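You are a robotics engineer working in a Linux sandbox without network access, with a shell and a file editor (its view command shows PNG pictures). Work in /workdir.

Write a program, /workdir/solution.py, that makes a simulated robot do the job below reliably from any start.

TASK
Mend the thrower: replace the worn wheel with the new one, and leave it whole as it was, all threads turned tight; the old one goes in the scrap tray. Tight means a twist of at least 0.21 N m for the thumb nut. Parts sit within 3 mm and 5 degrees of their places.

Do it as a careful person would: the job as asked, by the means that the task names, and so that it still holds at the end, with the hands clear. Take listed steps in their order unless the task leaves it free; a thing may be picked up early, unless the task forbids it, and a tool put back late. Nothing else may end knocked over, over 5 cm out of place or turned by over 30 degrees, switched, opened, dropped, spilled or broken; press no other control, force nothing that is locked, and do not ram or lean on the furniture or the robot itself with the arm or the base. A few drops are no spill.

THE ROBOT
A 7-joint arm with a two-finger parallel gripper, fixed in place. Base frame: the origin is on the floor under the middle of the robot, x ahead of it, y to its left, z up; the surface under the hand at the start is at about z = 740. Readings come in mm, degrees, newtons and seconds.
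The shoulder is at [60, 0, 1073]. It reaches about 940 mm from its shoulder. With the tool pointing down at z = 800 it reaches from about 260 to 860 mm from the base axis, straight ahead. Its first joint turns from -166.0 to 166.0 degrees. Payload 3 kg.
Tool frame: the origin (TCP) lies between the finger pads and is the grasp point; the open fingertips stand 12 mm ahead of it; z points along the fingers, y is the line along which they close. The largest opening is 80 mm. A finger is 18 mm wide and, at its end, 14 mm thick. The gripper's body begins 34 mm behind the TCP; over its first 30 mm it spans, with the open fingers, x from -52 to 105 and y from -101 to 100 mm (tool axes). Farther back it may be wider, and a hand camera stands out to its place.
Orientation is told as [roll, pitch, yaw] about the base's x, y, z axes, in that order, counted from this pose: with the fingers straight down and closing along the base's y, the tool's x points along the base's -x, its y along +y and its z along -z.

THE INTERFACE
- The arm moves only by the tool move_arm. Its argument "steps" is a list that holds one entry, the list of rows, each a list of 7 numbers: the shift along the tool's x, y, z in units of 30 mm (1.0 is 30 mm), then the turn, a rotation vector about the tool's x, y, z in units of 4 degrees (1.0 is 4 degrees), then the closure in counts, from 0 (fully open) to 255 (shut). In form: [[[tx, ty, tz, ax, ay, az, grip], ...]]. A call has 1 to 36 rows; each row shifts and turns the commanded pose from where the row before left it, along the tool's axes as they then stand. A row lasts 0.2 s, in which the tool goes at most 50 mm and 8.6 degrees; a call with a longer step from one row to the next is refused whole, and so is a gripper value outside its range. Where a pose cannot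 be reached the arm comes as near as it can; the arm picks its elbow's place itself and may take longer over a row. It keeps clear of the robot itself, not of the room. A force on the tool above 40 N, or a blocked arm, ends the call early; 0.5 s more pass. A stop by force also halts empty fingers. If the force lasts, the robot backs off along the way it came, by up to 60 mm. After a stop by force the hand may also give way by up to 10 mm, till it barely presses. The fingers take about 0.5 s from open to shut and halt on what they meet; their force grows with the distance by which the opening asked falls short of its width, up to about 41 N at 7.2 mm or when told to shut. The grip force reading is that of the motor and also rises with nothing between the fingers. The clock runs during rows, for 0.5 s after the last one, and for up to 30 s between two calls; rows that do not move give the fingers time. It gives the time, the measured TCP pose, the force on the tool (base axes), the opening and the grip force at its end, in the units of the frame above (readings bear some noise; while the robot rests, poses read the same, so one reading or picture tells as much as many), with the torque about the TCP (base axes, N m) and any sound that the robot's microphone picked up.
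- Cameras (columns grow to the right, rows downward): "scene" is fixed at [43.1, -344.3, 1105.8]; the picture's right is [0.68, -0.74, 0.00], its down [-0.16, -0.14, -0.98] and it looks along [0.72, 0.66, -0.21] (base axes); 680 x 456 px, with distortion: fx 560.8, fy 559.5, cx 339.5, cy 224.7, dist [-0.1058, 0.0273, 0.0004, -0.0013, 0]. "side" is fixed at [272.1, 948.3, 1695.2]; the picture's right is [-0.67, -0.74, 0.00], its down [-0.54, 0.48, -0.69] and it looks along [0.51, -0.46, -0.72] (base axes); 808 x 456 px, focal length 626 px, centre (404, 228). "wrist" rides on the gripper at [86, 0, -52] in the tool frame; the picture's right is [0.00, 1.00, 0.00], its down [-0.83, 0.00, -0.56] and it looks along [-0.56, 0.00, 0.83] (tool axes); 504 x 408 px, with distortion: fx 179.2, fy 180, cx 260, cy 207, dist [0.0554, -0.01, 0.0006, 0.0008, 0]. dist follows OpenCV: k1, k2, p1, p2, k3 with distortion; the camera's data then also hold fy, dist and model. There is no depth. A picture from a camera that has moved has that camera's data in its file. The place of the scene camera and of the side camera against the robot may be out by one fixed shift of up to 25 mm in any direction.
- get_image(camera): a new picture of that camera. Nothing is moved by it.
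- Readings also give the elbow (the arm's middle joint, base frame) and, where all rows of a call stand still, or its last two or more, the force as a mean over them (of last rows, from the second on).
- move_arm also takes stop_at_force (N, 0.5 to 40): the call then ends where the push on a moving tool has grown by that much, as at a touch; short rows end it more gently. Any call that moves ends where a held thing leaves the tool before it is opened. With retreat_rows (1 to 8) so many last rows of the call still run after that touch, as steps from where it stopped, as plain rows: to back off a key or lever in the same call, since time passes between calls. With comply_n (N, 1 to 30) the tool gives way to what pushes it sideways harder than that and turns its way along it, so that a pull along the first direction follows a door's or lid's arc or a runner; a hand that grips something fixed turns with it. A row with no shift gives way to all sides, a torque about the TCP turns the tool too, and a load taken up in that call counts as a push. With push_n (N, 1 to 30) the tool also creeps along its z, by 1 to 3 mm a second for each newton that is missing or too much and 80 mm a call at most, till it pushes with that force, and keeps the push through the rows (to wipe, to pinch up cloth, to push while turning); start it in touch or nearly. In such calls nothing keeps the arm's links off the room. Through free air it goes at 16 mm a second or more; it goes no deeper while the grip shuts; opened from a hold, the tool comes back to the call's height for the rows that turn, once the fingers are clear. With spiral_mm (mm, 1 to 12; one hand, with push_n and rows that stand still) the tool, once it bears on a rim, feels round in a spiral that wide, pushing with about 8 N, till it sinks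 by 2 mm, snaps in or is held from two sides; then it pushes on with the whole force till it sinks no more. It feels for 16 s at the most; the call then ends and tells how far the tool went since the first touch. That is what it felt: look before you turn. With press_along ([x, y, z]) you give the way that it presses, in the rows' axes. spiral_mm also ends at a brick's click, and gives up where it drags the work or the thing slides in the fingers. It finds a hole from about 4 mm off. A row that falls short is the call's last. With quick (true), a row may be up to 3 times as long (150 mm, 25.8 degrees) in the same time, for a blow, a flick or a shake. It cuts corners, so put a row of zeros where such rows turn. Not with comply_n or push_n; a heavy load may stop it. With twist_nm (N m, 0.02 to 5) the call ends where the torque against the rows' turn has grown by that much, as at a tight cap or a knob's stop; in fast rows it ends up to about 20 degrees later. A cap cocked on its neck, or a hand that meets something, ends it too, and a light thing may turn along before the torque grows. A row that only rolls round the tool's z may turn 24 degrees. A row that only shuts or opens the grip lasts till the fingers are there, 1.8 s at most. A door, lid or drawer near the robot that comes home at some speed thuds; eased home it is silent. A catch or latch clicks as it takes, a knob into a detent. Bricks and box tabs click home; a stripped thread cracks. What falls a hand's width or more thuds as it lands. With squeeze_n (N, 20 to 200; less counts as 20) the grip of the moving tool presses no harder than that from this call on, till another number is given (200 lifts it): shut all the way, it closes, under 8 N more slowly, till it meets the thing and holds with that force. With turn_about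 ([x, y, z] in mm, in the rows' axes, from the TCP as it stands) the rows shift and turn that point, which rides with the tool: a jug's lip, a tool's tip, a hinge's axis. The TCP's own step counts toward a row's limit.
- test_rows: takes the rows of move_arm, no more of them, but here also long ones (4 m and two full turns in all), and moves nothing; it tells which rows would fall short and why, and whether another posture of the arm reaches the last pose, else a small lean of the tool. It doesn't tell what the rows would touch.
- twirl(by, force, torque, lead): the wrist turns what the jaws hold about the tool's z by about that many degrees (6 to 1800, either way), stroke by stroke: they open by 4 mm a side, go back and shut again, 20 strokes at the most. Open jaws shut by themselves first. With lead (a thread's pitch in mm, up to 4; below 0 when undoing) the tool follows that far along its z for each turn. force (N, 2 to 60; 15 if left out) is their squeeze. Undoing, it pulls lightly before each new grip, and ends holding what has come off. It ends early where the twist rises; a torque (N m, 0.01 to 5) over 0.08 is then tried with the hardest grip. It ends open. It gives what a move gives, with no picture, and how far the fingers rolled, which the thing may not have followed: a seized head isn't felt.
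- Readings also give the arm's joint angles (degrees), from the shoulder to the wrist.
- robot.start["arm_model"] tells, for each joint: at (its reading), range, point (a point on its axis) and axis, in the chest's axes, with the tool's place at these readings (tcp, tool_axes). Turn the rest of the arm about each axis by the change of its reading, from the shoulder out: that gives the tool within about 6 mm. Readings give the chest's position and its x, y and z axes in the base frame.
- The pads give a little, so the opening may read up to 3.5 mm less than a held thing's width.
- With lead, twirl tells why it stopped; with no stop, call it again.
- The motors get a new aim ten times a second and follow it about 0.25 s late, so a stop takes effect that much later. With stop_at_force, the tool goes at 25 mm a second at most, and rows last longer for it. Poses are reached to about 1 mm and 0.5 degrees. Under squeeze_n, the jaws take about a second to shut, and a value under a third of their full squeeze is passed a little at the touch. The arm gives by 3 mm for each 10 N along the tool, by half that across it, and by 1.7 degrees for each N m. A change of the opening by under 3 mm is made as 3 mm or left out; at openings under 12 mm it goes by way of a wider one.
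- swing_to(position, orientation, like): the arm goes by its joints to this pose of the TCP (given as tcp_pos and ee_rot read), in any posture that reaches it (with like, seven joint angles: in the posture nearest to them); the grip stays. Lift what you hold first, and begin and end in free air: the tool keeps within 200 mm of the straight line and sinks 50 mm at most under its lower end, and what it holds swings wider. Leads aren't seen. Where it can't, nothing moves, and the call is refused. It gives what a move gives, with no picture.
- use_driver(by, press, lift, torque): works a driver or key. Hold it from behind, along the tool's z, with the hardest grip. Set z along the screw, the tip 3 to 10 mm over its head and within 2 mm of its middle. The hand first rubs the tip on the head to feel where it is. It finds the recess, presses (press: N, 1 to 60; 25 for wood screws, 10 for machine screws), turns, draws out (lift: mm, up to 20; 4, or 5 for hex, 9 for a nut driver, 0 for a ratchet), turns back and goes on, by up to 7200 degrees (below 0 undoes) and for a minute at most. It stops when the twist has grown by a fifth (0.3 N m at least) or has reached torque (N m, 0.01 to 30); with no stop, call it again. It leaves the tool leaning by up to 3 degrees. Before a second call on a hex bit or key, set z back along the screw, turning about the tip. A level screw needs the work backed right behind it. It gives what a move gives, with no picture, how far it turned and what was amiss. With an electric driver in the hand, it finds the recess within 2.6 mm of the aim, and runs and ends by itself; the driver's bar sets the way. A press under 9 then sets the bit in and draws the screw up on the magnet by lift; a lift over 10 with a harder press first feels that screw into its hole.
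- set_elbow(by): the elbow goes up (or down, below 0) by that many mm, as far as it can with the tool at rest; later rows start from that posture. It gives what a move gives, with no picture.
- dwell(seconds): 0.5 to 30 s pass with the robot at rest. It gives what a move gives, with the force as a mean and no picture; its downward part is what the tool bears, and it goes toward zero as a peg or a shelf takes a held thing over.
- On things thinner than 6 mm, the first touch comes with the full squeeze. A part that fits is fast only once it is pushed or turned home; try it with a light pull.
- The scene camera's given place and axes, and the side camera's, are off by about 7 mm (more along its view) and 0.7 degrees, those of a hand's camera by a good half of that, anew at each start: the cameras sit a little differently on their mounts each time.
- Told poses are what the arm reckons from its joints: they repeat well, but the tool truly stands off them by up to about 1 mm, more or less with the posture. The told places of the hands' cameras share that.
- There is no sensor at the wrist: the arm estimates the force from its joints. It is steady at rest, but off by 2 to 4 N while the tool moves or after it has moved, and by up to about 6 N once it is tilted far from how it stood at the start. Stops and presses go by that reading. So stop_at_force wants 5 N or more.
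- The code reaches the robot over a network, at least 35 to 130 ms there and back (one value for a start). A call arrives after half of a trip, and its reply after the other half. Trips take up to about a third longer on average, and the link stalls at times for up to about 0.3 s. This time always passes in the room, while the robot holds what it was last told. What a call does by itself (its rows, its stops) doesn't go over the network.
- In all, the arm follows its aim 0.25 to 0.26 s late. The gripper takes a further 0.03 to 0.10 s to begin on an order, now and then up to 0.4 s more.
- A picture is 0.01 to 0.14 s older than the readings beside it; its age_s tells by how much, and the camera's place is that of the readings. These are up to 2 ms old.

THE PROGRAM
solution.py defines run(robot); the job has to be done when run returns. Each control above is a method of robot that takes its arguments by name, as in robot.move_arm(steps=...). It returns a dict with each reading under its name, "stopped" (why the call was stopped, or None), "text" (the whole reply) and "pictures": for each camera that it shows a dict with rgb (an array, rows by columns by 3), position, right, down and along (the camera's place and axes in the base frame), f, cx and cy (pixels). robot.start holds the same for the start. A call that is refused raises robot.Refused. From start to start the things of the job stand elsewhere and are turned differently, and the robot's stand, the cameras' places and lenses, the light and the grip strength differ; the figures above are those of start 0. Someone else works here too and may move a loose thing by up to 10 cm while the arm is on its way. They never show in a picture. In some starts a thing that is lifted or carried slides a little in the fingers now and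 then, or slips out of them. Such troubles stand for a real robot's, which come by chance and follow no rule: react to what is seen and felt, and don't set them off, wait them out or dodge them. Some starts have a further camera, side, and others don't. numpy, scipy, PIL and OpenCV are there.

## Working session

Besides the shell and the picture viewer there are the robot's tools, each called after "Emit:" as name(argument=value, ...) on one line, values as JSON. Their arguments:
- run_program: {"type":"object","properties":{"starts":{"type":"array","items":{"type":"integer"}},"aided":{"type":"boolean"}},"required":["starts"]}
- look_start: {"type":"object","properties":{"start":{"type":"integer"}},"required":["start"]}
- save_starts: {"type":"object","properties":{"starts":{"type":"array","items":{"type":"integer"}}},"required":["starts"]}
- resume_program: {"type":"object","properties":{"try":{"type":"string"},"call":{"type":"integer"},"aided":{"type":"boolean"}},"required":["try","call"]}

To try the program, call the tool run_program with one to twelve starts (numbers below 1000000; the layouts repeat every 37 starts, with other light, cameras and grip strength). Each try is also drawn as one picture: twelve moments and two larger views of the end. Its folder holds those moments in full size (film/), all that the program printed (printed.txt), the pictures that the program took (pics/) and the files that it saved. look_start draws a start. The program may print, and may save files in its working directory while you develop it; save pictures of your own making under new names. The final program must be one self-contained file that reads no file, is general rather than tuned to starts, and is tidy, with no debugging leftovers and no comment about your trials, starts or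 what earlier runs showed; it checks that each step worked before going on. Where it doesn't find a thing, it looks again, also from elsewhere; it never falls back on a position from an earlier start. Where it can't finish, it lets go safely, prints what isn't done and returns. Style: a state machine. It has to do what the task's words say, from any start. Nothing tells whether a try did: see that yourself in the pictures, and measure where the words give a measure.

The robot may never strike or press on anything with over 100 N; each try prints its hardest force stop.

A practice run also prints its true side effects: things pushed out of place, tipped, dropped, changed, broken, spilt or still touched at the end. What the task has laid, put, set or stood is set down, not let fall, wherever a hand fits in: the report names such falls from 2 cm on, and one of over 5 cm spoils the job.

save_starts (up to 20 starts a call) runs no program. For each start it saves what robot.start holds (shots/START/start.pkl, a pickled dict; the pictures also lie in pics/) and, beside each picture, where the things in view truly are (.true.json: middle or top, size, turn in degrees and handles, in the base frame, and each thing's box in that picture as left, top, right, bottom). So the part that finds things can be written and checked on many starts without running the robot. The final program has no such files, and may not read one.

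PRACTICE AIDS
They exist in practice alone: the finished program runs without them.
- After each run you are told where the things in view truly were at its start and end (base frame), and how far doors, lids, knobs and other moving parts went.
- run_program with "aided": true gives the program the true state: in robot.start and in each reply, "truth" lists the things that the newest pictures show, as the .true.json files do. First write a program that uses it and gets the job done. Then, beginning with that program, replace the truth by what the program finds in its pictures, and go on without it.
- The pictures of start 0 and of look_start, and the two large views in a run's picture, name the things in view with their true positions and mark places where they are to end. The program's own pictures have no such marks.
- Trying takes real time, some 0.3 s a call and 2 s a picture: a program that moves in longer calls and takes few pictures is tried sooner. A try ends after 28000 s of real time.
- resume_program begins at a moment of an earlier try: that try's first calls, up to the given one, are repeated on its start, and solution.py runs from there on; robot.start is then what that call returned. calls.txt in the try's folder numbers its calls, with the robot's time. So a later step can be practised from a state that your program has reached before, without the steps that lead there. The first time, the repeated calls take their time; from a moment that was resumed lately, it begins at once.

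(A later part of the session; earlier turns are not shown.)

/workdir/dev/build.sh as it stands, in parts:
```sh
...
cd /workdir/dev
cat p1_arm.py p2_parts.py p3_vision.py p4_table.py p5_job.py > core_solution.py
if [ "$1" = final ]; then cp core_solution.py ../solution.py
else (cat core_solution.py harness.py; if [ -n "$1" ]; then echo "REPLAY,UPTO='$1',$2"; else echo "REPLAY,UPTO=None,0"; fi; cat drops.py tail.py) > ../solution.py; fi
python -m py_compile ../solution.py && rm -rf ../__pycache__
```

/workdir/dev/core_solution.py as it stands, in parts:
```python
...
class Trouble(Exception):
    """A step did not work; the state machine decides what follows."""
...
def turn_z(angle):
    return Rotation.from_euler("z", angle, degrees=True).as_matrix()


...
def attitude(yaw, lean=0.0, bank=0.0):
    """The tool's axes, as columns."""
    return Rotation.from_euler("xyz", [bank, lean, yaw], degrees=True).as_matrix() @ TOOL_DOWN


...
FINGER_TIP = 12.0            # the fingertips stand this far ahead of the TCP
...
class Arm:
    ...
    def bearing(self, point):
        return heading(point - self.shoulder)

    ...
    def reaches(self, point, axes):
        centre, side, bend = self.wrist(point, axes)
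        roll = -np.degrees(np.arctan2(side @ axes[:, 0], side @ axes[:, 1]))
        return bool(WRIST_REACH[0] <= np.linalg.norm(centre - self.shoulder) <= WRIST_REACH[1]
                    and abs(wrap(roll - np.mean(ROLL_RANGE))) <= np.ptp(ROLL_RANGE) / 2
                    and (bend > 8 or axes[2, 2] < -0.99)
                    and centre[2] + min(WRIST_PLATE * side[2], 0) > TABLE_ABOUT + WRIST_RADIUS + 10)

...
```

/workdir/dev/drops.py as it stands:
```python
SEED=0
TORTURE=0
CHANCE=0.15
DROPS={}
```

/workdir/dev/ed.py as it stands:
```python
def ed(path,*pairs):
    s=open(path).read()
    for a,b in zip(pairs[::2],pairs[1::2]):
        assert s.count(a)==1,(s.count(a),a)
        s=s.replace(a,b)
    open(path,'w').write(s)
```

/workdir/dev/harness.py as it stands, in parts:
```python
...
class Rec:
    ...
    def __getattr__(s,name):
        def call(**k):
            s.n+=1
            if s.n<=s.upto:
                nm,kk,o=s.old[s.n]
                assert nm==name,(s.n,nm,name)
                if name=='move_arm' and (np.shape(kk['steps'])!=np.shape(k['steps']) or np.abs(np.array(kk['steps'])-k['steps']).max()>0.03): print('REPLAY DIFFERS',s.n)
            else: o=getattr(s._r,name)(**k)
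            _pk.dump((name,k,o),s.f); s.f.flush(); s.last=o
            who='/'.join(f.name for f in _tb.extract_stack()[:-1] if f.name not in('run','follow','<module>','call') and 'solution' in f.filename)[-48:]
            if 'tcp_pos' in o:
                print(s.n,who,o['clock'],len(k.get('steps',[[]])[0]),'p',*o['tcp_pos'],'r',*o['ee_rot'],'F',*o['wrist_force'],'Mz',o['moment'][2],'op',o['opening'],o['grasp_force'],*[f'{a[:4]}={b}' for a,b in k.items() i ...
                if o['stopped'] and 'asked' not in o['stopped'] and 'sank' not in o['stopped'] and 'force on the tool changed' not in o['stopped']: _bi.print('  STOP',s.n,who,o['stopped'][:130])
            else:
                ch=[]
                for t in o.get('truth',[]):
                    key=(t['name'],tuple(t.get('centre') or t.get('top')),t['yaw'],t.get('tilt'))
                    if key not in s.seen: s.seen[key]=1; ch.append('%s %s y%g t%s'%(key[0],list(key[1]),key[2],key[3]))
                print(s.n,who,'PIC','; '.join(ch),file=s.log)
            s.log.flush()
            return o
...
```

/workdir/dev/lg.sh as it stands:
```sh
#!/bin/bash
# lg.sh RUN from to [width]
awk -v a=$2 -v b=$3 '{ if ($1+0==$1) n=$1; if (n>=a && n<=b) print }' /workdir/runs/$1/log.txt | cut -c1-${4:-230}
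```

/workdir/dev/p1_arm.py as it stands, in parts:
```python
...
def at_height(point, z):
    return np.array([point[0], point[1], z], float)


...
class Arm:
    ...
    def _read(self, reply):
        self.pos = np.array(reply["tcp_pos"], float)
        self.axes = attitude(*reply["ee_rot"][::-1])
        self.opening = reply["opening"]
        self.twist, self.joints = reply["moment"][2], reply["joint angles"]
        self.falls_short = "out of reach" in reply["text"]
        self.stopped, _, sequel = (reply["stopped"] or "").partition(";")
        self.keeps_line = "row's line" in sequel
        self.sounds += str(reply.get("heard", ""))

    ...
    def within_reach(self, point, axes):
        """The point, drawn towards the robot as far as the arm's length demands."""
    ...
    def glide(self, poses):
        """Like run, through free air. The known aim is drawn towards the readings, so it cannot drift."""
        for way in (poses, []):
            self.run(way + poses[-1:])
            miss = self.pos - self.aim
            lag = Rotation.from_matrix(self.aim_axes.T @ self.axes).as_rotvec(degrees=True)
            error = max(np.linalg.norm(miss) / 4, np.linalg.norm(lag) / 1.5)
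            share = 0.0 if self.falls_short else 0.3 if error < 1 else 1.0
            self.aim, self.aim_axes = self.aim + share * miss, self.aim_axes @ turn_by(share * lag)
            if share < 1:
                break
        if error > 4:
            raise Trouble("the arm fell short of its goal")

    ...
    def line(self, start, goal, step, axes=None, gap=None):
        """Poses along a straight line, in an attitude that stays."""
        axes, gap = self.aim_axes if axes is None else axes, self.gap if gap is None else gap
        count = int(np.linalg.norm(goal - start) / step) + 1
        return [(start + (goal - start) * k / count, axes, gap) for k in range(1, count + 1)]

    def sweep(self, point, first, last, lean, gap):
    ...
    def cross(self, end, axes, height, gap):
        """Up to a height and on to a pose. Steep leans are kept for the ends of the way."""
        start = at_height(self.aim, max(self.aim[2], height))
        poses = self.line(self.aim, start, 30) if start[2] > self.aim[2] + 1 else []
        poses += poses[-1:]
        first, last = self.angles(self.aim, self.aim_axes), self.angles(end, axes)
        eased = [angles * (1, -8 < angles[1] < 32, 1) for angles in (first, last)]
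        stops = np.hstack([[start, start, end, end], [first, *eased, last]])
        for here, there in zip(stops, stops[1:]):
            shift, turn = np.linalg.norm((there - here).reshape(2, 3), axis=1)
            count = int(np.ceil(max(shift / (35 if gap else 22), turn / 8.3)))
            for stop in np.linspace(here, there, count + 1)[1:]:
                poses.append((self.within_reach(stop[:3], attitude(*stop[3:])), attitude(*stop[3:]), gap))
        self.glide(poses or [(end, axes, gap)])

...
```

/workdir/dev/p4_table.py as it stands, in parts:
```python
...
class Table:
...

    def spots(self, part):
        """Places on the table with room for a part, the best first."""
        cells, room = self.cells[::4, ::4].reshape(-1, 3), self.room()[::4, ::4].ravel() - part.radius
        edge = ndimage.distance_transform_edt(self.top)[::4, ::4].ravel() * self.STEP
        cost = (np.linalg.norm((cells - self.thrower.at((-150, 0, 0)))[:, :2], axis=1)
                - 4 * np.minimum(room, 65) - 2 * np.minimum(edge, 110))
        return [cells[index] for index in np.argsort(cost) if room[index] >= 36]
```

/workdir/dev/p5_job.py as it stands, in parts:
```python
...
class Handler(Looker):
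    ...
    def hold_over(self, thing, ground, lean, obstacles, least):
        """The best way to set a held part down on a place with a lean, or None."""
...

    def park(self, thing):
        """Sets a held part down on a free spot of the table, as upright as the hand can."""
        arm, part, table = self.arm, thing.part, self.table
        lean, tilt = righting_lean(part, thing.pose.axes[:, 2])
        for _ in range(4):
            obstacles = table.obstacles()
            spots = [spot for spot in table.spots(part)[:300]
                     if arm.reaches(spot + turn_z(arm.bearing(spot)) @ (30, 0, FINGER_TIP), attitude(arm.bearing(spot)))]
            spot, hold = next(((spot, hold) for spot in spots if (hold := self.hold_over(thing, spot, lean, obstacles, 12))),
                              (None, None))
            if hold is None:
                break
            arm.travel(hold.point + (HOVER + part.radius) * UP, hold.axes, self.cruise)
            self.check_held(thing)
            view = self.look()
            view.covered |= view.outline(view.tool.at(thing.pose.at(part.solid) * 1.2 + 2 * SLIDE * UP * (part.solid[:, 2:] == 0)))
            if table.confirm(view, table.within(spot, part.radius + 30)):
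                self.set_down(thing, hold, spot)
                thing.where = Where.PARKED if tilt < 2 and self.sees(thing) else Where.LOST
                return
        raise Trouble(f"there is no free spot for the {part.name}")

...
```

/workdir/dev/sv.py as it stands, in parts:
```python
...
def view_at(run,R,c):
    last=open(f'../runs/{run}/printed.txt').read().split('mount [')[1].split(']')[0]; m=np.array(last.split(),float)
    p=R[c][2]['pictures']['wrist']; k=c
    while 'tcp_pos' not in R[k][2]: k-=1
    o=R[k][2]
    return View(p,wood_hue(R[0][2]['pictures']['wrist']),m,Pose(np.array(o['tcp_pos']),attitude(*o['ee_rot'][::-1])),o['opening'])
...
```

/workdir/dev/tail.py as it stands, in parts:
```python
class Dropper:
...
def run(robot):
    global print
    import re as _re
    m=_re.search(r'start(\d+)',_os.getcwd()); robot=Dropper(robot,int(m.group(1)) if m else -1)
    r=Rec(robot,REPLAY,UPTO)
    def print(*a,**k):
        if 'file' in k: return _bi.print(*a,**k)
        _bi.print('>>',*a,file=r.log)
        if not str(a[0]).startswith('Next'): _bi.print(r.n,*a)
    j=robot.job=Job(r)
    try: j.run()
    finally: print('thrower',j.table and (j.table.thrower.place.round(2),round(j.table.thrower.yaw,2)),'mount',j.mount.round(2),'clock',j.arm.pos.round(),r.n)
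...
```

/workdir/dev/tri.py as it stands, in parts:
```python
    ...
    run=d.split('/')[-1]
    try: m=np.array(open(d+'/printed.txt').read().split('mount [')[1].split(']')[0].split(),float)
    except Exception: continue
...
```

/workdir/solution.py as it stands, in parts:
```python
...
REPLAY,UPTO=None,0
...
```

```bash
cd /workdir/dev; python - <<'EOF'
from ed import ed
ed('p1_arm.py',
'''        self.falls_short = "out of reach" in reply["text"]
        self.stopped, _, sequel = (reply["stopped"] or "").partition(";")
''','''        short = "at the end of its reach" if "out of reach" in reply["text"] else ""
        self.stopped, _, sequel = (reply["stopped"] or short).partition(";")
''',
'share = 0.0 if self.falls_short else 0.3 if error < 1 else 1.0','share = 0.3 if error < 1 else 1.0',
'''        return [(start + (goal - start) * k / count, axes, gap) for k in range(1, count + 1)]
''','''        return [(self.within_reach(point, axes), axes, gap) for point in np.linspace(start, goal, count + 1)[1:]]
''',
'''        start = at_height(self.aim, max(self.aim[2], height))
        poses = self.line(self.aim, start, 30) if start[2] > self.aim[2] + 1 else []
        poses += poses[-1:]
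''','''        poses = self.line(self.aim, at_height(self.aim, height), 30) if height > self.aim[2] + 1 else []
        poses += poses[-1:]
        start = poses[-1][0] if poses else self.aim
''')
EOF
./lg.sh 027_start155 309 662 235 | grep -E ">> The|take/set_gap|park/look|set_down/touch|set_down/set_gap|search/look_down_on/look_from/look" | sed 's/^\([0-9]*\) [^ ]*\/\([a-z_]*\/[a-z_]*\) /\1 \2 /; s/ F .* op / op /' | cut -c1-150
```

```text
>> The thumb nut is found somewhere else, tilted by 180 degrees.
315 take/set_gap 786.6 1 p 508.0 348.9 757.5 r 0.1 0.0 29.9 op 28.3 34.7 sque=200  
319 park/look PIC thumb nut [509.0, 407.0, 839.0] y-91 t130
321 touch_down/creep 804.4 12 p 504.9 409.5 762.0 r 0.4 49.9 140.0 op 28.3 35.3 stop=7.0 stopped in row 12: TOUCH 
322 set_down/set_gap 805.2 1 p 504.9 409.5 762.0 r 0.4 49.9 140.1 op 40.3 0.2 sque=200  
326 look_from/look PIC 
>> The thumb nut is found somewhere else, tilted by 180 degrees.
341 take/set_gap 849.0 1 p 525.4 397.1 756.6 r -0.3 49.8 149.7 op 28.6 35.5 sque=200  
346 park/look PIC thumb nut [508.0, 431.0, 835.0] y131 t105
348 touch_down/creep 869.6 12 p 503.6 430.0 759.4 r 0.0 -24.9 0.1 op 28.6 35.1 stop=7.0 stopped in row 11: TOUCH 
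349 set_down/set_gap 870.6 1 p 503.6 430.1 759.4 r 0.0 -24.9 0.1 op 40.6 0.0 sque=200  
353 look_from/look PIC thumb nut [495.0, 433.0, 753.0] y11 t65
>> The thumb nut is found somewhere else, tilted by 65 degrees.
367 take/set_gap 912.6 1 p 498.2 434.0 758.5 r -0.2 24.0 -174.2 op 28.3 34.8 sque=200  
373 look_from/look PIC thumb nut [537.0, 409.0, 752.0] y166 t180
>> The thumb nut is found somewhere else, tilted by 180 degrees.
387 take/set_gap 961.6 1 p 534.9 408.1 756.8 r -0.1 -24.9 0.1 op 28.5 35.0 sque=200  
391 park/look PIC thumb nut [509.0, 407.0, 836.0] y-85 t105
393 touch_down/creep 980.9 12 p 504.2 409.4 759.6 r 0.0 50.0 139.8 op 28.5 35.0 stop=7.0 stopped in row 11: TOUCH 
394 set_down/set_gap 981.9 1 p 504.2 409.4 759.6 r 0.0 50.0 139.8 op 40.5 0.1 sque=200  
398 look_from/look PIC thumb nut [502.0, 419.0, 753.0] y123 t65
>> The thumb nut is found somewhere else, tilted by 65 degrees.
412 take/set_gap 1025.0 1 p 505.3 416.3 757.9 r -0.1 30.1 147.1 op 28.4 35.0 sque=200  
416 park/look PIC thumb nut [502.0, 411.0, 834.0] y134 t48
418 touch_down/creep 1040.4 12 p 505.0 408.6 761.8 r -0.1 49.8 150.0 op 28.4 34.8 stop=7.0 stopped in row 10: TOUCH 
419 set_down/set_gap 1041.2 1 p 505.0 408.6 761.8 r -0.1 49.8 150.0 op 40.4 0.0 sque=200  
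423 look_from/look PIC thumb nut [515.0, 408.0, 755.0] y52 t94
>> The thumb nut is found somewhere else, tilted by 90 degrees.
438 take/set_gap 1085.4 1 p 518.8 406.0 756.6 r 0.0 39.8 150.2 op 28.4 35.3 sque=200  
445 look_from/look PIC 
>> The thumb nut is found somewhere else, tilted by 180 degrees.
459 take/set_gap 1132.7 1 p 556.1 388.5 756.6 r -0.2 -25.0 0.0 op 28.5 35.0 sque=200  
463 park/look PIC thumb nut [509.0, 407.0, 834.0] y159 t105
465 touch_down/creep 1151.9 12 p 505.0 409.2 758.5 r -0.4 50.2 139.9 op 28.5 34.7 stop=7.0 stopped in row 10: TOUCH 
466 set_down/set_gap 1152.9 1 p 505.0 409.1 758.5 r -0.4 50.2 140.0 op 40.5 0.1 sque=200  
470 look_from/look PIC thumb nut [503.0, 418.0, 753.0] y-86 t66
>> The thumb nut is found somewhere else, tilted by 65 degrees.
484 take/set_gap 1195.7 1 p 506.0 415.2 759.2 r -0.1 24.0 145.9 op 28.4 34.9 sque=200  
488 park/look PIC thumb nut [503.0, 411.0, 836.0] y-65 t40
490 touch_down/creep 1211.4 12 p 503.6 409.5 761.8 r 0.0 50.2 150.1 op 28.4 35.2 stop=7.0 stopped in row 12: TOUCH 
491 set_down/set_gap 1212.4 1 p 503.6 409.5 761.7 r 0.0 50.2 150.1 op 40.4 0.1 sque=200  
495 look_from/look PIC thumb nut [515.0, 401.0, 755.0] y-133 t95
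>> The thumb nut is found somewhere else, tilted by 90 degrees.
510 take/set_gap 1256.4 1 p 518.0 399.1 755.9 r -0.1 40.0 146.8 op 28.4 35.0 sque=200  
514 park/look PIC thumb nut [502.0, 412.0, 834.0] y-104 t84
516 touch_down/creep 1272.9 12 p 504.5 409.9 756.3 r 0.3 50.0 150.4 op 28.4 34.9 stop=7.0 stopped in row 11: TOUCH 
517 set_down/set_gap 1273.9 1 p 504.1 409.2 756.2 r 0.3 50.0 150.4 op 40.4 0.1 sque=200  
521 look_from/look PIC thumb nut [501.0, 403.0, 755.0] y92 t95
>> The thumb nut is found somewhere else, tilted by 90 degrees.
536 take/set_gap 1318.5 1 p 503.1 400.9 758.0 r 0.3 29.9 154.8 op 28.5 35.3 sque=200  
540 park/look PIC thumb nut [501.0, 412.0, 833.0] y-1 t75
542 touch_down/creep 1334.3 12 p 504.4 409.6 757.6 r 0.0 50.0 150.0 op 28.4 34.4 stop=7.0 stopped in row 11: TOUCH 
543 set_down/set_gap 1335.3 1 p 504.5 409.6 757.6 r 0.0 50.0 150.0 op 40.4 0.1 sque=200  
547 look_from/look PIC thumb nut [499.0, 414.0, 753.0] y-10 t65
>> The thumb nut is found somewhere else, tilted by 65 degrees.
562 take/set_gap 1379.6 1 p 501.6 411.9 757.4 r 0.0 29.7 153.5 op 28.4 35.6 sque=200  
566 park/look PIC thumb nut [504.0, 411.0, 834.0] y-19 t46
568 touch_down/creep 1395.1 12 p 504.0 409.1 760.0 r 0.2 49.8 150.4 op 28.4 34.8 stop=7.0 stopped in row 11: TOUCH 
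569 set_down/set_gap 1396.1 1 p 504.0 409.1 759.9 r 0.2 49.8 150.4 op 40.4 0.0 sque=200  
573 look_from/look PIC thumb nut [511.0, 400.0, 755.0] y63 t94
>> The thumb nut is found somewhere else, tilted by 90 degrees.
588 take/set_gap 1440.9 1 p 513.8 396.3 757.0 r 0.0 40.1 144.8 op 28.4 35.1 sque=200  
592 park/look PIC thumb nut [501.0, 413.0, 834.0] y39 t85
594 touch_down/creep 1457.3 12 p 504.5 409.2 757.3 r -0.2 49.7 139.9 op 28.4 34.7 stop=7.0 stopped in row 11: TOUCH 
595 set_down/set_gap 1458.3 1 p 504.5 409.2 757.3 r -0.2 49.7 139.9 op 40.4 0.1 sque=200  
599 look_from/look PIC thumb nut [504.0, 410.0, 755.0] y58 t95
>> The thumb nut is found somewhere else, tilted by 90 degrees.
614 take/set_gap 1501.9 1 p 506.7 406.8 757.2 r 0.1 15.3 139.6 op 28.6 35.3 sque=200  
618 park/look PIC thumb nut [503.0, 411.0, 835.0] y7 t60
620 touch_down/creep 1517.5 12 p 504.6 409.6 757.9 r 0.3 49.7 140.5 op 28.6 34.9 stop=7.0 stopped in row 11: TOUCH 
621 set_down/set_gap 1518.5 1 p 504.6 409.6 757.9 r 0.3 49.7 140.5 op 40.6 0.0 sque=200  
625 look_from/look PIC thumb nut [502.0, 409.0, 753.0] y18 t65
>> The thumb nut is found somewhere else, tilted by 65 degrees.
640 take/set_gap 1562.7 1 p 505.3 406.6 757.6 r 0.0 15.1 134.8 op 28.3 35.1 sque=200  
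644 park/look PIC thumb nut [505.0, 411.0, 835.0] y4 t30
646 touch_down/creep 1577.9 12 p 505.4 409.7 760.2 r -0.4 50.1 140.0 op 28.3 34.9 stop=7.0 stopped in row 11: TOUCH 
647 set_down/set_gap 1578.9 1 p 505.4 409.7 760.1 r -0.4 50.1 140.0 op 40.3 0.1 sque=200  
653 look_from/look PIC thumb nut [500.0, 416.0, 752.0] y-1 t0
>> The thumb nut is upright on the table, with room round it, tilted by 0 degrees.
```

```bash
cd /workdir/dev; python - <<'EOF'
from ed import ed
ed('p4_table.py',
'''    def spots(self, part):
        """Places on the table with room for a part, the best first."""''','''    def spots(self, part, ample):
        """Places on the table with room for a part, the best first. More room than ample is no gain."""''',
'4 * np.minimum(room, 65)','4 * np.minimum(room, ample)')
ed('p5_job.py',
'''    def park(self, thing):
''','''    def free_spot(self, thing, lean, ample):
        """A place on the table for a held part, and the way to set it down there."""
        arm, obstacles, options = self.arm, self.table.obstacles(), []
        for spot in self.table.spots(thing.part, ample)[:400]:
            if arm.reaches(spot + turn_z(arm.bearing(spot)) @ (30, 0, FINGER_TIP), attitude(arm.bearing(spot))):
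                hold = self.hold_over(thing, spot, lean, obstacles, 12)
                options += [(spot, hold)] if hold else []
                if len(options) == 15 or hold and not hold.cost:
                    break
        if not options:
            raise Trouble(f"there is no room for the {thing.part.name}")
        return min(options, key=lambda option: option[1].cost)

    def park(self, thing):
''',
'''            obstacles = table.obstacles()
            spots = [spot for spot in table.spots(part)[:300]
                     if arm.reaches(spot + turn_z(arm.bearing(spot)) @ (30, 0, FINGER_TIP), attitude(arm.bearing(spot)))]
            spot, hold = next(((spot, hold) for spot in spots if (hold := self.hold_over(thing, spot, lean, obstacles, 12))),
                              (None, None))
            if hold is None:
                break
''','''            spot, hold = self.free_spot(thing, lean, ample=65 if tilt < 2 else 115)
''')
EOF
printf 'SEED=1\nTORTURE=0\nCHANCE=0.22\nDROPS={}\n' > drops.py; ./build.sh; cat > rs.py <<'EOF'
# compact summary of runs: rs.py NNN
import sys,re,glob
for d in sorted(glob.glob(f'../runs/{sys.argv[1]}_*')):
    out=[]
    for l in open(d+'/printed.txt').read().splitlines():
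        n=l.split()[0] if l.split() else ''
        if 'INJECTED' in l: out.append(f'| {n} DROP '+l.split()[2])
        elif 'STOP' in l and 'in row' in l: out.append('| REAL '+l.split()[1]+' '+l.split()[2].split('/')[0])
        elif 'tilted by' in l: out.append(l.split()[-2]+('p' if 'upright' in l else ''))
        elif 'Another' in l: out.append(f'{n}:'+('blocked' if 'way' in l else 'miss' if 'hold' in l else l[25:70]))
        elif ('did not work' in l or 'has to' in l) and 'left the tool' not in l: out.append(f'{n}:['+l.split(': ',1)[1][:60]+']')
        elif 'mended' in l: out.append(f'OK {n}')
        elif 'Not done' in l: out.append(f'FAIL {n}')
    print(d.split('/')[-1],' '.join(out))
EOF
python - <<'EOF'
from ed import ed
# keep the printed text of dev runs short
ed('tail.py',"if not str(a[0]).startswith('Next'): _bi.print(r.n,*a)","if not str(a[0]).startswith('Next'): _bi.print(r.n,*a,file=brief,flush=True)",
"    r=Rec(robot,REPLAY,UPTO)\n","    r=Rec(robot,REPLAY,UPTO); global brief; brief=open('brief.txt','w')\n")
ed('harness.py',"_bi.print('  STOP',s.n,who,o['stopped'][:130])","_bi.print('  STOP',s.n,who,o['stopped'][:130],file=brief,flush=True)")
for f in ('rs.py','sv.py','tri.py'):
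    s=open(f).read().replace("open(d+'/printed.txt')","open((glob.glob(d+'/brief.txt')+[d+'/printed.txt'])[0])").replace("open(f'../runs/{run}/printed.txt')","open((__import__('glob').glob(f'../runs/{run}/brief.txt')+[f'../runs/{run}/printed.txt'])[0])"); open(f,'w').write(s)
EOF
./build.sh; python rs.py 027
```

```text
027_start150 0p | 148 DROP new 0p OK 326
027_start151 0p | 170 DROP new 0p OK 368
027_start153 0p | 205 DROP hood 219:[the arm fell short of its goal.] 221:[the arm fell short of its goal.] 223:[the arm fell short of its goal.] 225:[the arm fell short of its goal.] 227:[the arm fell short of its goal.] 229:[the arm fell short of its goal.] 231:[the arm fell short of its goal.] FAIL 241
027_start155 0p | REAL 172 fit_wheel 0p 191:miss 0 | 296 DROP nut 180 180 65 | REAL 369 screw_on 180 65 90 | REAL 441 ew_on 180 65 90 90 65 90 90 65 649:[the thumb nut will not stand upright.] 0p OK 772
027_start156 0p | 42 DROP nut 0 | 59 DROP nut 180 180 65 65 | 248 DROP worn 0 0 | 411 DROP nut 65 OK 512
027_start157 0p | 167 DROP new 0p | 242 DROP hood OK 376
027_start159 0p | REAL 132 scrap_wheel 174 | REAL 167 scrap_wheel 0p | 223 DROP spacer 0p OK 376
027_start160 0p | 166 DROP spacer 0 201:miss 0 OK 352
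027_start161 0p OK 300
027_start162 0p | 48 DROP nut 0 | 127 DROP hood 0 | 294 DROP nut 180 65 0p OK 471
```

Emit:
run_program(starts=[163,164,165,166,168,169,170,171,172,180], aided=true)

```text
start 163: the program ran to its end; ended at 1053 s after 433 calls; force stops 0; side effects: none; picture: runs/028_start163/film.png
truly, at the start (base frame, mm): new wheel middle [643.0, 94.0, 754.0], turned -1.0 degrees; blue hood middle [625.0, 350.0, 831.0], turned -90.0 degrees; thumb nut middle [681.0, 422.0, 867.0], turned -90.0 degrees; thumb nut middle [681.0, 278.0, 867.0], turned -90.0 degrees; thrower scrap top [715.0, -70.0, 744.0], turned -90.0 degrees; scrap tray middle [715.0, -70.0, 755.0], turned -90.0 degrees
truly, at the end (base frame, mm): new wheel middle [600.0, 293.0, 809.0], turned -153.0 degrees; blue hood middle [625.0, 349.0, 831.0], turned -90.0 degrees; thumb nut middle [681.0, 422.0, 867.0], turned 62.0 degrees; thumb nut middle [681.0, 278.0, 867.0], turned 148.0 degrees; thrower scrap top [716.0, -70.0, 744.0], turned -90.0 degrees; ball thrower leaflet middle [964.0, 613.0, 873.0], turned -99.0 degrees

start 164: the program ran to its end; ended at 840 s after 359 calls; force stops 0; side effects: none; picture: runs/028_start164/film.png
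truly, at the start (base frame, mm): drive wheel middle [600.0, 357.0, 809.0], turned -90.0 degrees; new wheel middle [745.0, 24.0, 754.0], turned -140.0 degrees; blue hood middle [625.0, 300.0, 831.0], turned -90.0 degrees; thumb nut middle [681.0, 372.0, 867.0], turned -90.0 degrees; thumb nut middle [681.0, 228.0, 867.0], turned -90.0 degrees; worn wheel middle [600.0, 243.0, 809.0], turned -90.0 degrees; thrower scrap top [715.0, -120.0, 744.0], turned -90.0 degrees
truly, at the end (base frame, mm): new wheel middle [600.0, 243.0, 809.0], turned -150.0 degrees; blue hood middle [626.0, 300.0, 831.0], turned -90.0 degrees; thumb nut middle [681.0, 372.0, 867.0], turned -152.0 degrees; thumb nut middle [681.0, 228.0, 867.0], turned 56.0 degrees; worn wheel middle [713.0, -122.0, 758.0], turned 134.0 degrees; thrower scrap top [716.0, -120.0, 744.0], turned -90.0 degrees; ball thrower leaflet middle [884.0, 681.0, 873.0], turned -87.0 degrees

start 165: the program ran to its end; ended at 610 s after 188 calls; force stops 0; side effects: thrower nut0 is still touched; picture: runs/028_start165/film.png
truly, at the start (base frame, mm): drive wheel middle [700.0, 357.0, 809.0], turned -90.0 degrees; new wheel middle [760.0, 14.0, 754.0], turned 62.0 degrees; brass spacer middle [700.0, 243.0, 827.0], turned -90.0 degrees; blue hood middle [725.0, 300.0, 831.0], turned -90.0 degrees; thumb nut middle [781.0, 372.0, 867.0], turned -90.0 degrees; thumb nut middle [781.0, 228.0, 867.0], turned -90.0 degrees; worn wheel middle [700.0, 243.0, 809.0], turned -90.0 degrees; thrower scrap top [815.0, -120.0, 744.0], turned -90.0 degrees
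truly, at the end (base frame, mm): drive wheel middle [700.0, 357.0, 809.0], turned -90.0 degrees; brass spacer middle [700.0, 357.0, 827.0], turned -90.0 degrees; new wheel middle [760.0, 14.0, 754.0], turned 62.0 degrees; brass spacer middle [700.0, 243.0, 827.0], turned -90.0 degrees; blue hood middle [725.0, 300.0, 831.0], turned -90.0 degrees; thumb nut middle [533.0, 215.0, 794.0], turned 98.0 degrees; thumb nut middle [534.0, 310.0, 752.0], turned -119.0 degrees; worn wheel middle [700.0, 243.0, 809.0], turned -90.0 degrees; thrower scrap top [815.0, -120.0, 744.0], turned -90.0 degrees; scrap tray middle [815.0, -120.0, 755.0], turned -90.0 degrees

start 166: the program ran to its end; ended at 1001 s after 414 calls; force stops 0; side effects: none; picture: runs/028_start166/film.png
truly, at the start (base frame, mm): new wheel middle [712.0, 131.0, 754.0], turned 27.0 degrees; blue hood middle [625.0, 300.0, 831.0], turned -90.0 degrees; thumb nut middle [681.0, 372.0, 867.0], turned -90.0 degrees; thumb nut middle [681.0, 228.0, 867.0], turned -90.0 degrees; thrower scrap top [584.0, -38.0, 744.0], turned 146.0 degrees
truly, at the end (base frame, mm): blue hood middle [626.0, 299.0, 831.0], turned -90.0 degrees; thumb nut middle [681.0, 372.0, 867.0], turned -94.0 degrees; thumb nut middle [681.0, 228.0, 867.0], turned 96.0 degrees; thrower scrap top [584.0, -38.0, 744.0], turned 146.0 degrees; ball thrower leaflet middle [942.0, 581.0, 873.0], turned -102.0 degrees; scrap tray middle [584.0, -38.0, 755.0], turned 146.0 degrees

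start 168: the program ran to its end; ended at 780 s after 326 calls; force stops 1, the hardest at 40 N; side effects: none; picture: runs/028_start168/film.png
truly, at the start (base frame, mm): new wheel middle [626.0, 188.0, 754.0], turned -94.0 degrees; blue hood middle [625.0, 400.0, 831.0], turned -90.0 degrees; thumb nut middle [681.0, 472.0, 867.0], turned -90.0 degrees; thumb nut middle [681.0, 328.0, 867.0], turned -90.0 degrees; worn wheel middle [600.0, 343.0, 809.0], turned -90.0 degrees; thrower scrap top [715.0, -20.0, 744.0], turned -90.0 degrees
truly, at the end (base frame, mm): new wheel middle [600.0, 343.0, 809.0], turned 90.0 degrees; blue hood middle [625.0, 401.0, 831.0], turned -90.0 degrees; thumb nut middle [681.0, 472.0, 867.0], turned -99.0 degrees; thumb nut middle [681.0, 328.0, 867.0], turned 73.0 degrees; worn wheel middle [716.0, -20.0, 758.0], turned -90.0 degrees; thrower scrap top [715.0, -20.0, 744.0], turned -90.0 degrees; ball thrower leaflet middle [991.0, 674.0, 873.0], turned -88.0 degrees

start 169: the program ran to its end; ended at 1458 s after 582 calls; force stops 0; side effects: thrower nut0 is still touched; picture: runs/028_start169/film.png
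truly, at the start (base frame, mm): drive wheel middle [700.0, 357.0, 809.0], turned -90.0 degrees; brass spacer middle [700.0, 357.0, 827.0], turned -90.0 degrees; new wheel middle [647.0, 74.0, 754.0], turned -74.0 degrees; blue hood middle [725.0, 300.0, 831.0], turned -90.0 degrees; thumb nut middle [781.0, 372.0, 867.0], turned -90.0 degrees; thumb nut middle [781.0, 228.0, 867.0], turned -90.0 degrees; thrower scrap top [826.0, 84.0, 744.0], turned -177.0 degrees
truly, at the end (base frame, mm): drive wheel middle [700.0, 357.0, 809.0], turned -90.0 degrees; brass spacer middle [700.0, 357.0, 827.0], turned -90.0 degrees; new wheel middle [700.0, 243.0, 809.0], turned -89.0 degrees; brass spacer middle [700.0, 243.0, 827.0], turned -80.0 degrees; blue hood middle [765.0, -155.0, 788.0], turned -90.0 degrees; shaft cap middle [700.0, 357.0, 839.0], turned -90.0 degrees; shaft cap middle [700.0, 243.0, 839.0], turned -170.0 degrees; thumb nut middle [553.0, 215.0, 837.0], turned 86.0 degrees; thumb nut middle [535.0, 310.0, 752.0], turned 24.0 degrees; scrap tray middle [826.0, 84.0, 755.0], turned -177.0 degrees

start 170: the program ran to its end; ended at 874 s after 360 calls; force stops 0; side effects: none; picture: runs/028_start170/film.png
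truly, at the start (base frame, mm): new wheel middle [567.0, 146.0, 754.0], turned -166.0 degrees; blue hood middle [625.0, 400.0, 831.0], turned -90.0 degrees; thumb nut middle [681.0, 472.0, 867.0], turned -90.0 degrees; thumb nut middle [681.0, 328.0, 867.0], turned -90.0 degrees; worn wheel middle [600.0, 343.0, 809.0], turned -90.0 degrees; thrower scrap top [733.0, 199.0, 744.0], turned -151.0 degrees
truly, at the end (base frame, mm): new wheel middle [600.0, 343.0, 809.0], turned 150.0 degrees; blue hood middle [626.0, 400.0, 831.0], turned -90.0 degrees; thumb nut middle [681.0, 472.0, 867.0], turned -90.0 degrees; thumb nut middle [681.0, 328.0, 867.0], turned 58.0 degrees; worn wheel middle [732.0, 200.0, 758.0], turned -120.0 degrees; thrower scrap top [734.0, 199.0, 744.0], turned -151.0 degrees; scrap tray middle [734.0, 199.0, 755.0], turned -151.0 degrees; ball thrower leaflet middle [918.0, 638.0, 873.0], turned -94.0 degrees

start 171: the program ran to its end; ended at 557 s after 257 calls; force stops 0; side effects: none; picture: runs/028_start171/film.png
truly, at the start (base frame, mm): drive wheel middle [650.0, 357.0, 809.0], turned -90.0 degrees; new wheel middle [534.0, 14.0, 754.0], turned -121.0 degrees; blue hood middle [675.0, 300.0, 831.0], turned -90.0 degrees; thumb nut middle [731.0, 372.0, 867.0], turned -90.0 degrees; thumb nut middle [731.0, 228.0, 867.0], turned -90.0 degrees; worn wheel middle [650.0, 243.0, 809.0], turned -90.0 degrees; thrower scrap top [768.0, 91.0, 744.0], turned -35.0 degrees
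truly, at the end (base frame, mm): drive wheel middle [650.0, 357.0, 809.0], turned -90.0 degrees; brass spacer middle [650.0, 357.0, 827.0], turned -90.0 degrees; new wheel middle [650.0, 243.0, 809.0], turned -149.0 degrees; brass spacer middle [650.0, 243.0, 827.0], turned -89.0 degrees; blue hood middle [731.0, -155.0, 788.0], turned -90.0 degrees; shaft cap middle [650.0, 357.0, 839.0], turned -90.0 degrees; shaft cap middle [526.0, 389.0, 747.0], turned -89.0 degrees; thumb nut middle [487.0, 208.0, 752.0], turned 22.0 degrees; thumb nut middle [485.0, 309.0, 752.0], turned -120.0 degrees; worn wheel middle [771.0, 88.0, 758.0], turned -69.0 degrees; thrower scrap top [769.0, 91.0, 744.0], turned -35.0 degrees; scrap tray middle [769.0, 91.0, 755.0], turned -35.0 degrees; tennis ball middle [985.0, -185.0, 776.0], turned -90.0 degrees

start 172: the program ran to its end; ended at 1143 s after 415 calls; force stops 0; side effects: none; picture: runs/028_start172/film.png
truly, at the start (base frame, mm): drive wheel middle [600.0, 507.0, 809.0], turned -90.0 degrees; new wheel middle [612.0, 178.0, 754.0], turned 79.0 degrees; blue hood middle [625.0, 450.0, 831.0], turned -90.0 degrees; thumb nut middle [681.0, 522.0, 867.0], turned -90.0 degrees; thumb nut middle [681.0, 378.0, 867.0], turned -90.0 degrees; thrower scrap top [715.0, 30.0, 744.0], turned -90.0 degrees
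truly, at the end (base frame, mm): new wheel middle [600.0, 393.0, 809.0], turned 90.0 degrees; blue hood middle [626.0, 450.0, 831.0], turned -90.0 degrees; thumb nut middle [681.0, 522.0, 867.0], turned -59.0 degrees; thumb nut middle [681.0, 378.0, 867.0], turned 55.0 degrees; worn wheel middle [717.0, 29.0, 758.0], turned -90.0 degrees; thrower scrap top [716.0, 30.0, 744.0], turned -90.0 degrees; ball thrower leaflet middle [936.0, 789.0, 873.0], turned -90.0 degrees

start 180: the program ran to its end; ended at 1043 s after 365 calls; force stops 0; side effects: none; picture: runs/028_start180/film.png
truly, at the start (base frame, mm): drive wheel middle [600.0, 557.0, 809.0], turned -90.0 degrees; new wheel middle [720.0, 241.0, 754.0], turned 167.0 degrees; blue hood middle [625.0, 500.0, 831.0], turned -90.0 degrees; thumb nut middle [681.0, 572.0, 867.0], turned -90.0 degrees; thumb nut middle [681.0, 428.0, 867.0], turned -90.0 degrees; thrower scrap top [715.0, 80.0, 744.0], turned -90.0 degrees
truly, at the end (base frame, mm): drive wheel middle [600.0, 557.0, 809.0], turned -90.0 degrees; new wheel middle [601.0, 443.0, 809.0], turned 149.0 degrees; blue hood middle [625.0, 501.0, 831.0], turned -90.0 degrees; thumb nut middle [681.0, 572.0, 867.0], turned -77.0 degrees; thumb nut middle [681.0, 428.0, 867.0], turned 53.0 degrees; worn wheel middle [714.0, 79.0, 758.0], turned -90.0 degrees; thrower scrap top [716.0, 80.0, 744.0], turned -90.0 degrees; ball thrower leaflet middle [888.0, 853.0, 873.0], turned -93.0 degrees
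```

```bash
cd /workdir/dev; python rs.py 028 | cut -c1-700; grep -h "passed its" ../runs/028_*/log.txt | cut -c1-220
```

```text
028_start163 0p | 43 DROP nut 180 65 | 90 DROP nut 0p | 154 DROP cap 0 | 175 DROP cap 90 90 0p OK 429
028_start164 0p | 132 DROP worn 178 | REAL 203 fit_spacer 0p OK 358
028_start165 0p | 85 DROP nut 180 104:blocked 180 123:blocked 180 65 172:[the arm was at the end of its reach.] 174:[the arm was at the end of its reach.] 176:[the arm was at the end of its reach.] 178:[the arm was at the end of its reach.] 180:[the arm was at the end of its reach.] 182:[the arm was at the end of its reach.] 184:[the arm was at the end of its reach.] FAIL 187
028_start166 0p | 44 DROP nut 90 0p | 103 DROP nut 0p | 260 DROP nut 180 65 OK 411
028_start168 0p | 118 DROP spacer 0 | REAL 143 _spacer OK 325
028_start169 0p | 149 DROP worn 2 | 235 DROP cap 90 0p | 282 DROP cap 90 | 303 DROP cap 180 90 | 354 DROP cap 0p | 451 DROP nut 180 463:[the hand cannot get at the thumb nut.] 180 497:[the hand cannot get at the thumb nut.] 180 65 561:[the arm was at the end of its reach.] 563:[the arm was at the end of its reach.] 565:[the arm was at the end of its reach.] 567:[the arm was at the end of its reach.] 569:[the arm was at the end of its reach.] 571:[the arm was at the end of its reach.] 573:[the arm was at the end of its reach.] FAIL 576
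028_start170 0p | 46 DROP nut 65 90 0p OK 359
028_start171 0p | 170 DROP spacer 198:[the spacer is nowhere to be seen.] 226:[the spacer is nowhere to be seen.] 254:[the spacer is nowhere to be seen.] FAIL 256
028_start172 0p | 43 DROP nut 180 65 213:[the new wheel has slid in the fingers.] 0p OK 414
028_start180 0p | REAL 224 fit_hood OK 365
143 _spacer/put_aside/park/set_down/touch_down/creep 355.9 12 p 396.6 310.2 756.2 r 0.2 15.1 150.1 F 1.9 0.5 0.0 Mz 0.08 op 22.3 44.3 stop=7.0 stopped in row 10: the force on the tool passed its limit at 40 N (the readin
```

```bash
cd /workdir; ls; ls dev; wc -l dev/p*.py; cat dev/build.sh; cat dev/drops.py
```

```text
dev
pics
runs
shots
solution.py
start0
base.py
build.sh
cm.py
collect.py
core_solution.py
data
dbg.py
drops.py
ds
dv.py
e1.py
e10.py
e2.py
e3.py
e4.py
e5.py
e6.py
e7.py
e8.py
e9.py
ed.py
elb.py
ext.py
fk.py
harness.py
hv.py
lg.sh
mk.py
mont.py
mp.py
ortho.py
p1_arm.py
p1_old.py
p2_parts.py
p3_vision.py
p4_table.py
p5_job.py
pick.py
probe.py
pv.py
rs.py
slides.py
sm.py
snap
sv.py
t1.py
t10.py
t11.py
t12.py
t13.py
t14.py
t15.py
t16.py
t17.py
t18.py
t19.py
t2.py
t20.py
t3.py
t4.py
t5.py
t6.py
t7.py
t8.py
t9.py
tail.py
tri.py
v1
v2
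x1.py
zoom.py
  326 dev/p1_arm.py
  134 dev/p1_old.py
  134 dev/p2_parts.py
  382 dev/p3_vision.py
  140 dev/p4_table.py
  890 dev/p5_job.py
    8 dev/pick.py
   35 dev/probe.py
    7 dev/pv.py
 2056 total
#!/bin/bash
# usage: build.sh [final | TRY CALL]
cd /workdir/dev
cat p1_arm.py p2_parts.py p3_vision.py p4_table.py p5_job.py > core_solution.py
if [ "$1" = final ]; then cp core_solution.py ../solution.py
else (cat core_solution.py harness.py; if [ -n "$1" ]; then echo "REPLAY,UPTO='$1',$2"; else echo "REPLAY,UPTO=None,0"; fi; cat drops.py tail.py) > ../solution.py; fi
python -m py_compile ../solution.py && rm -rf ../__pycache__
SEED=1
TORTURE=0
CHANCE=0.22
DROPS={}
```

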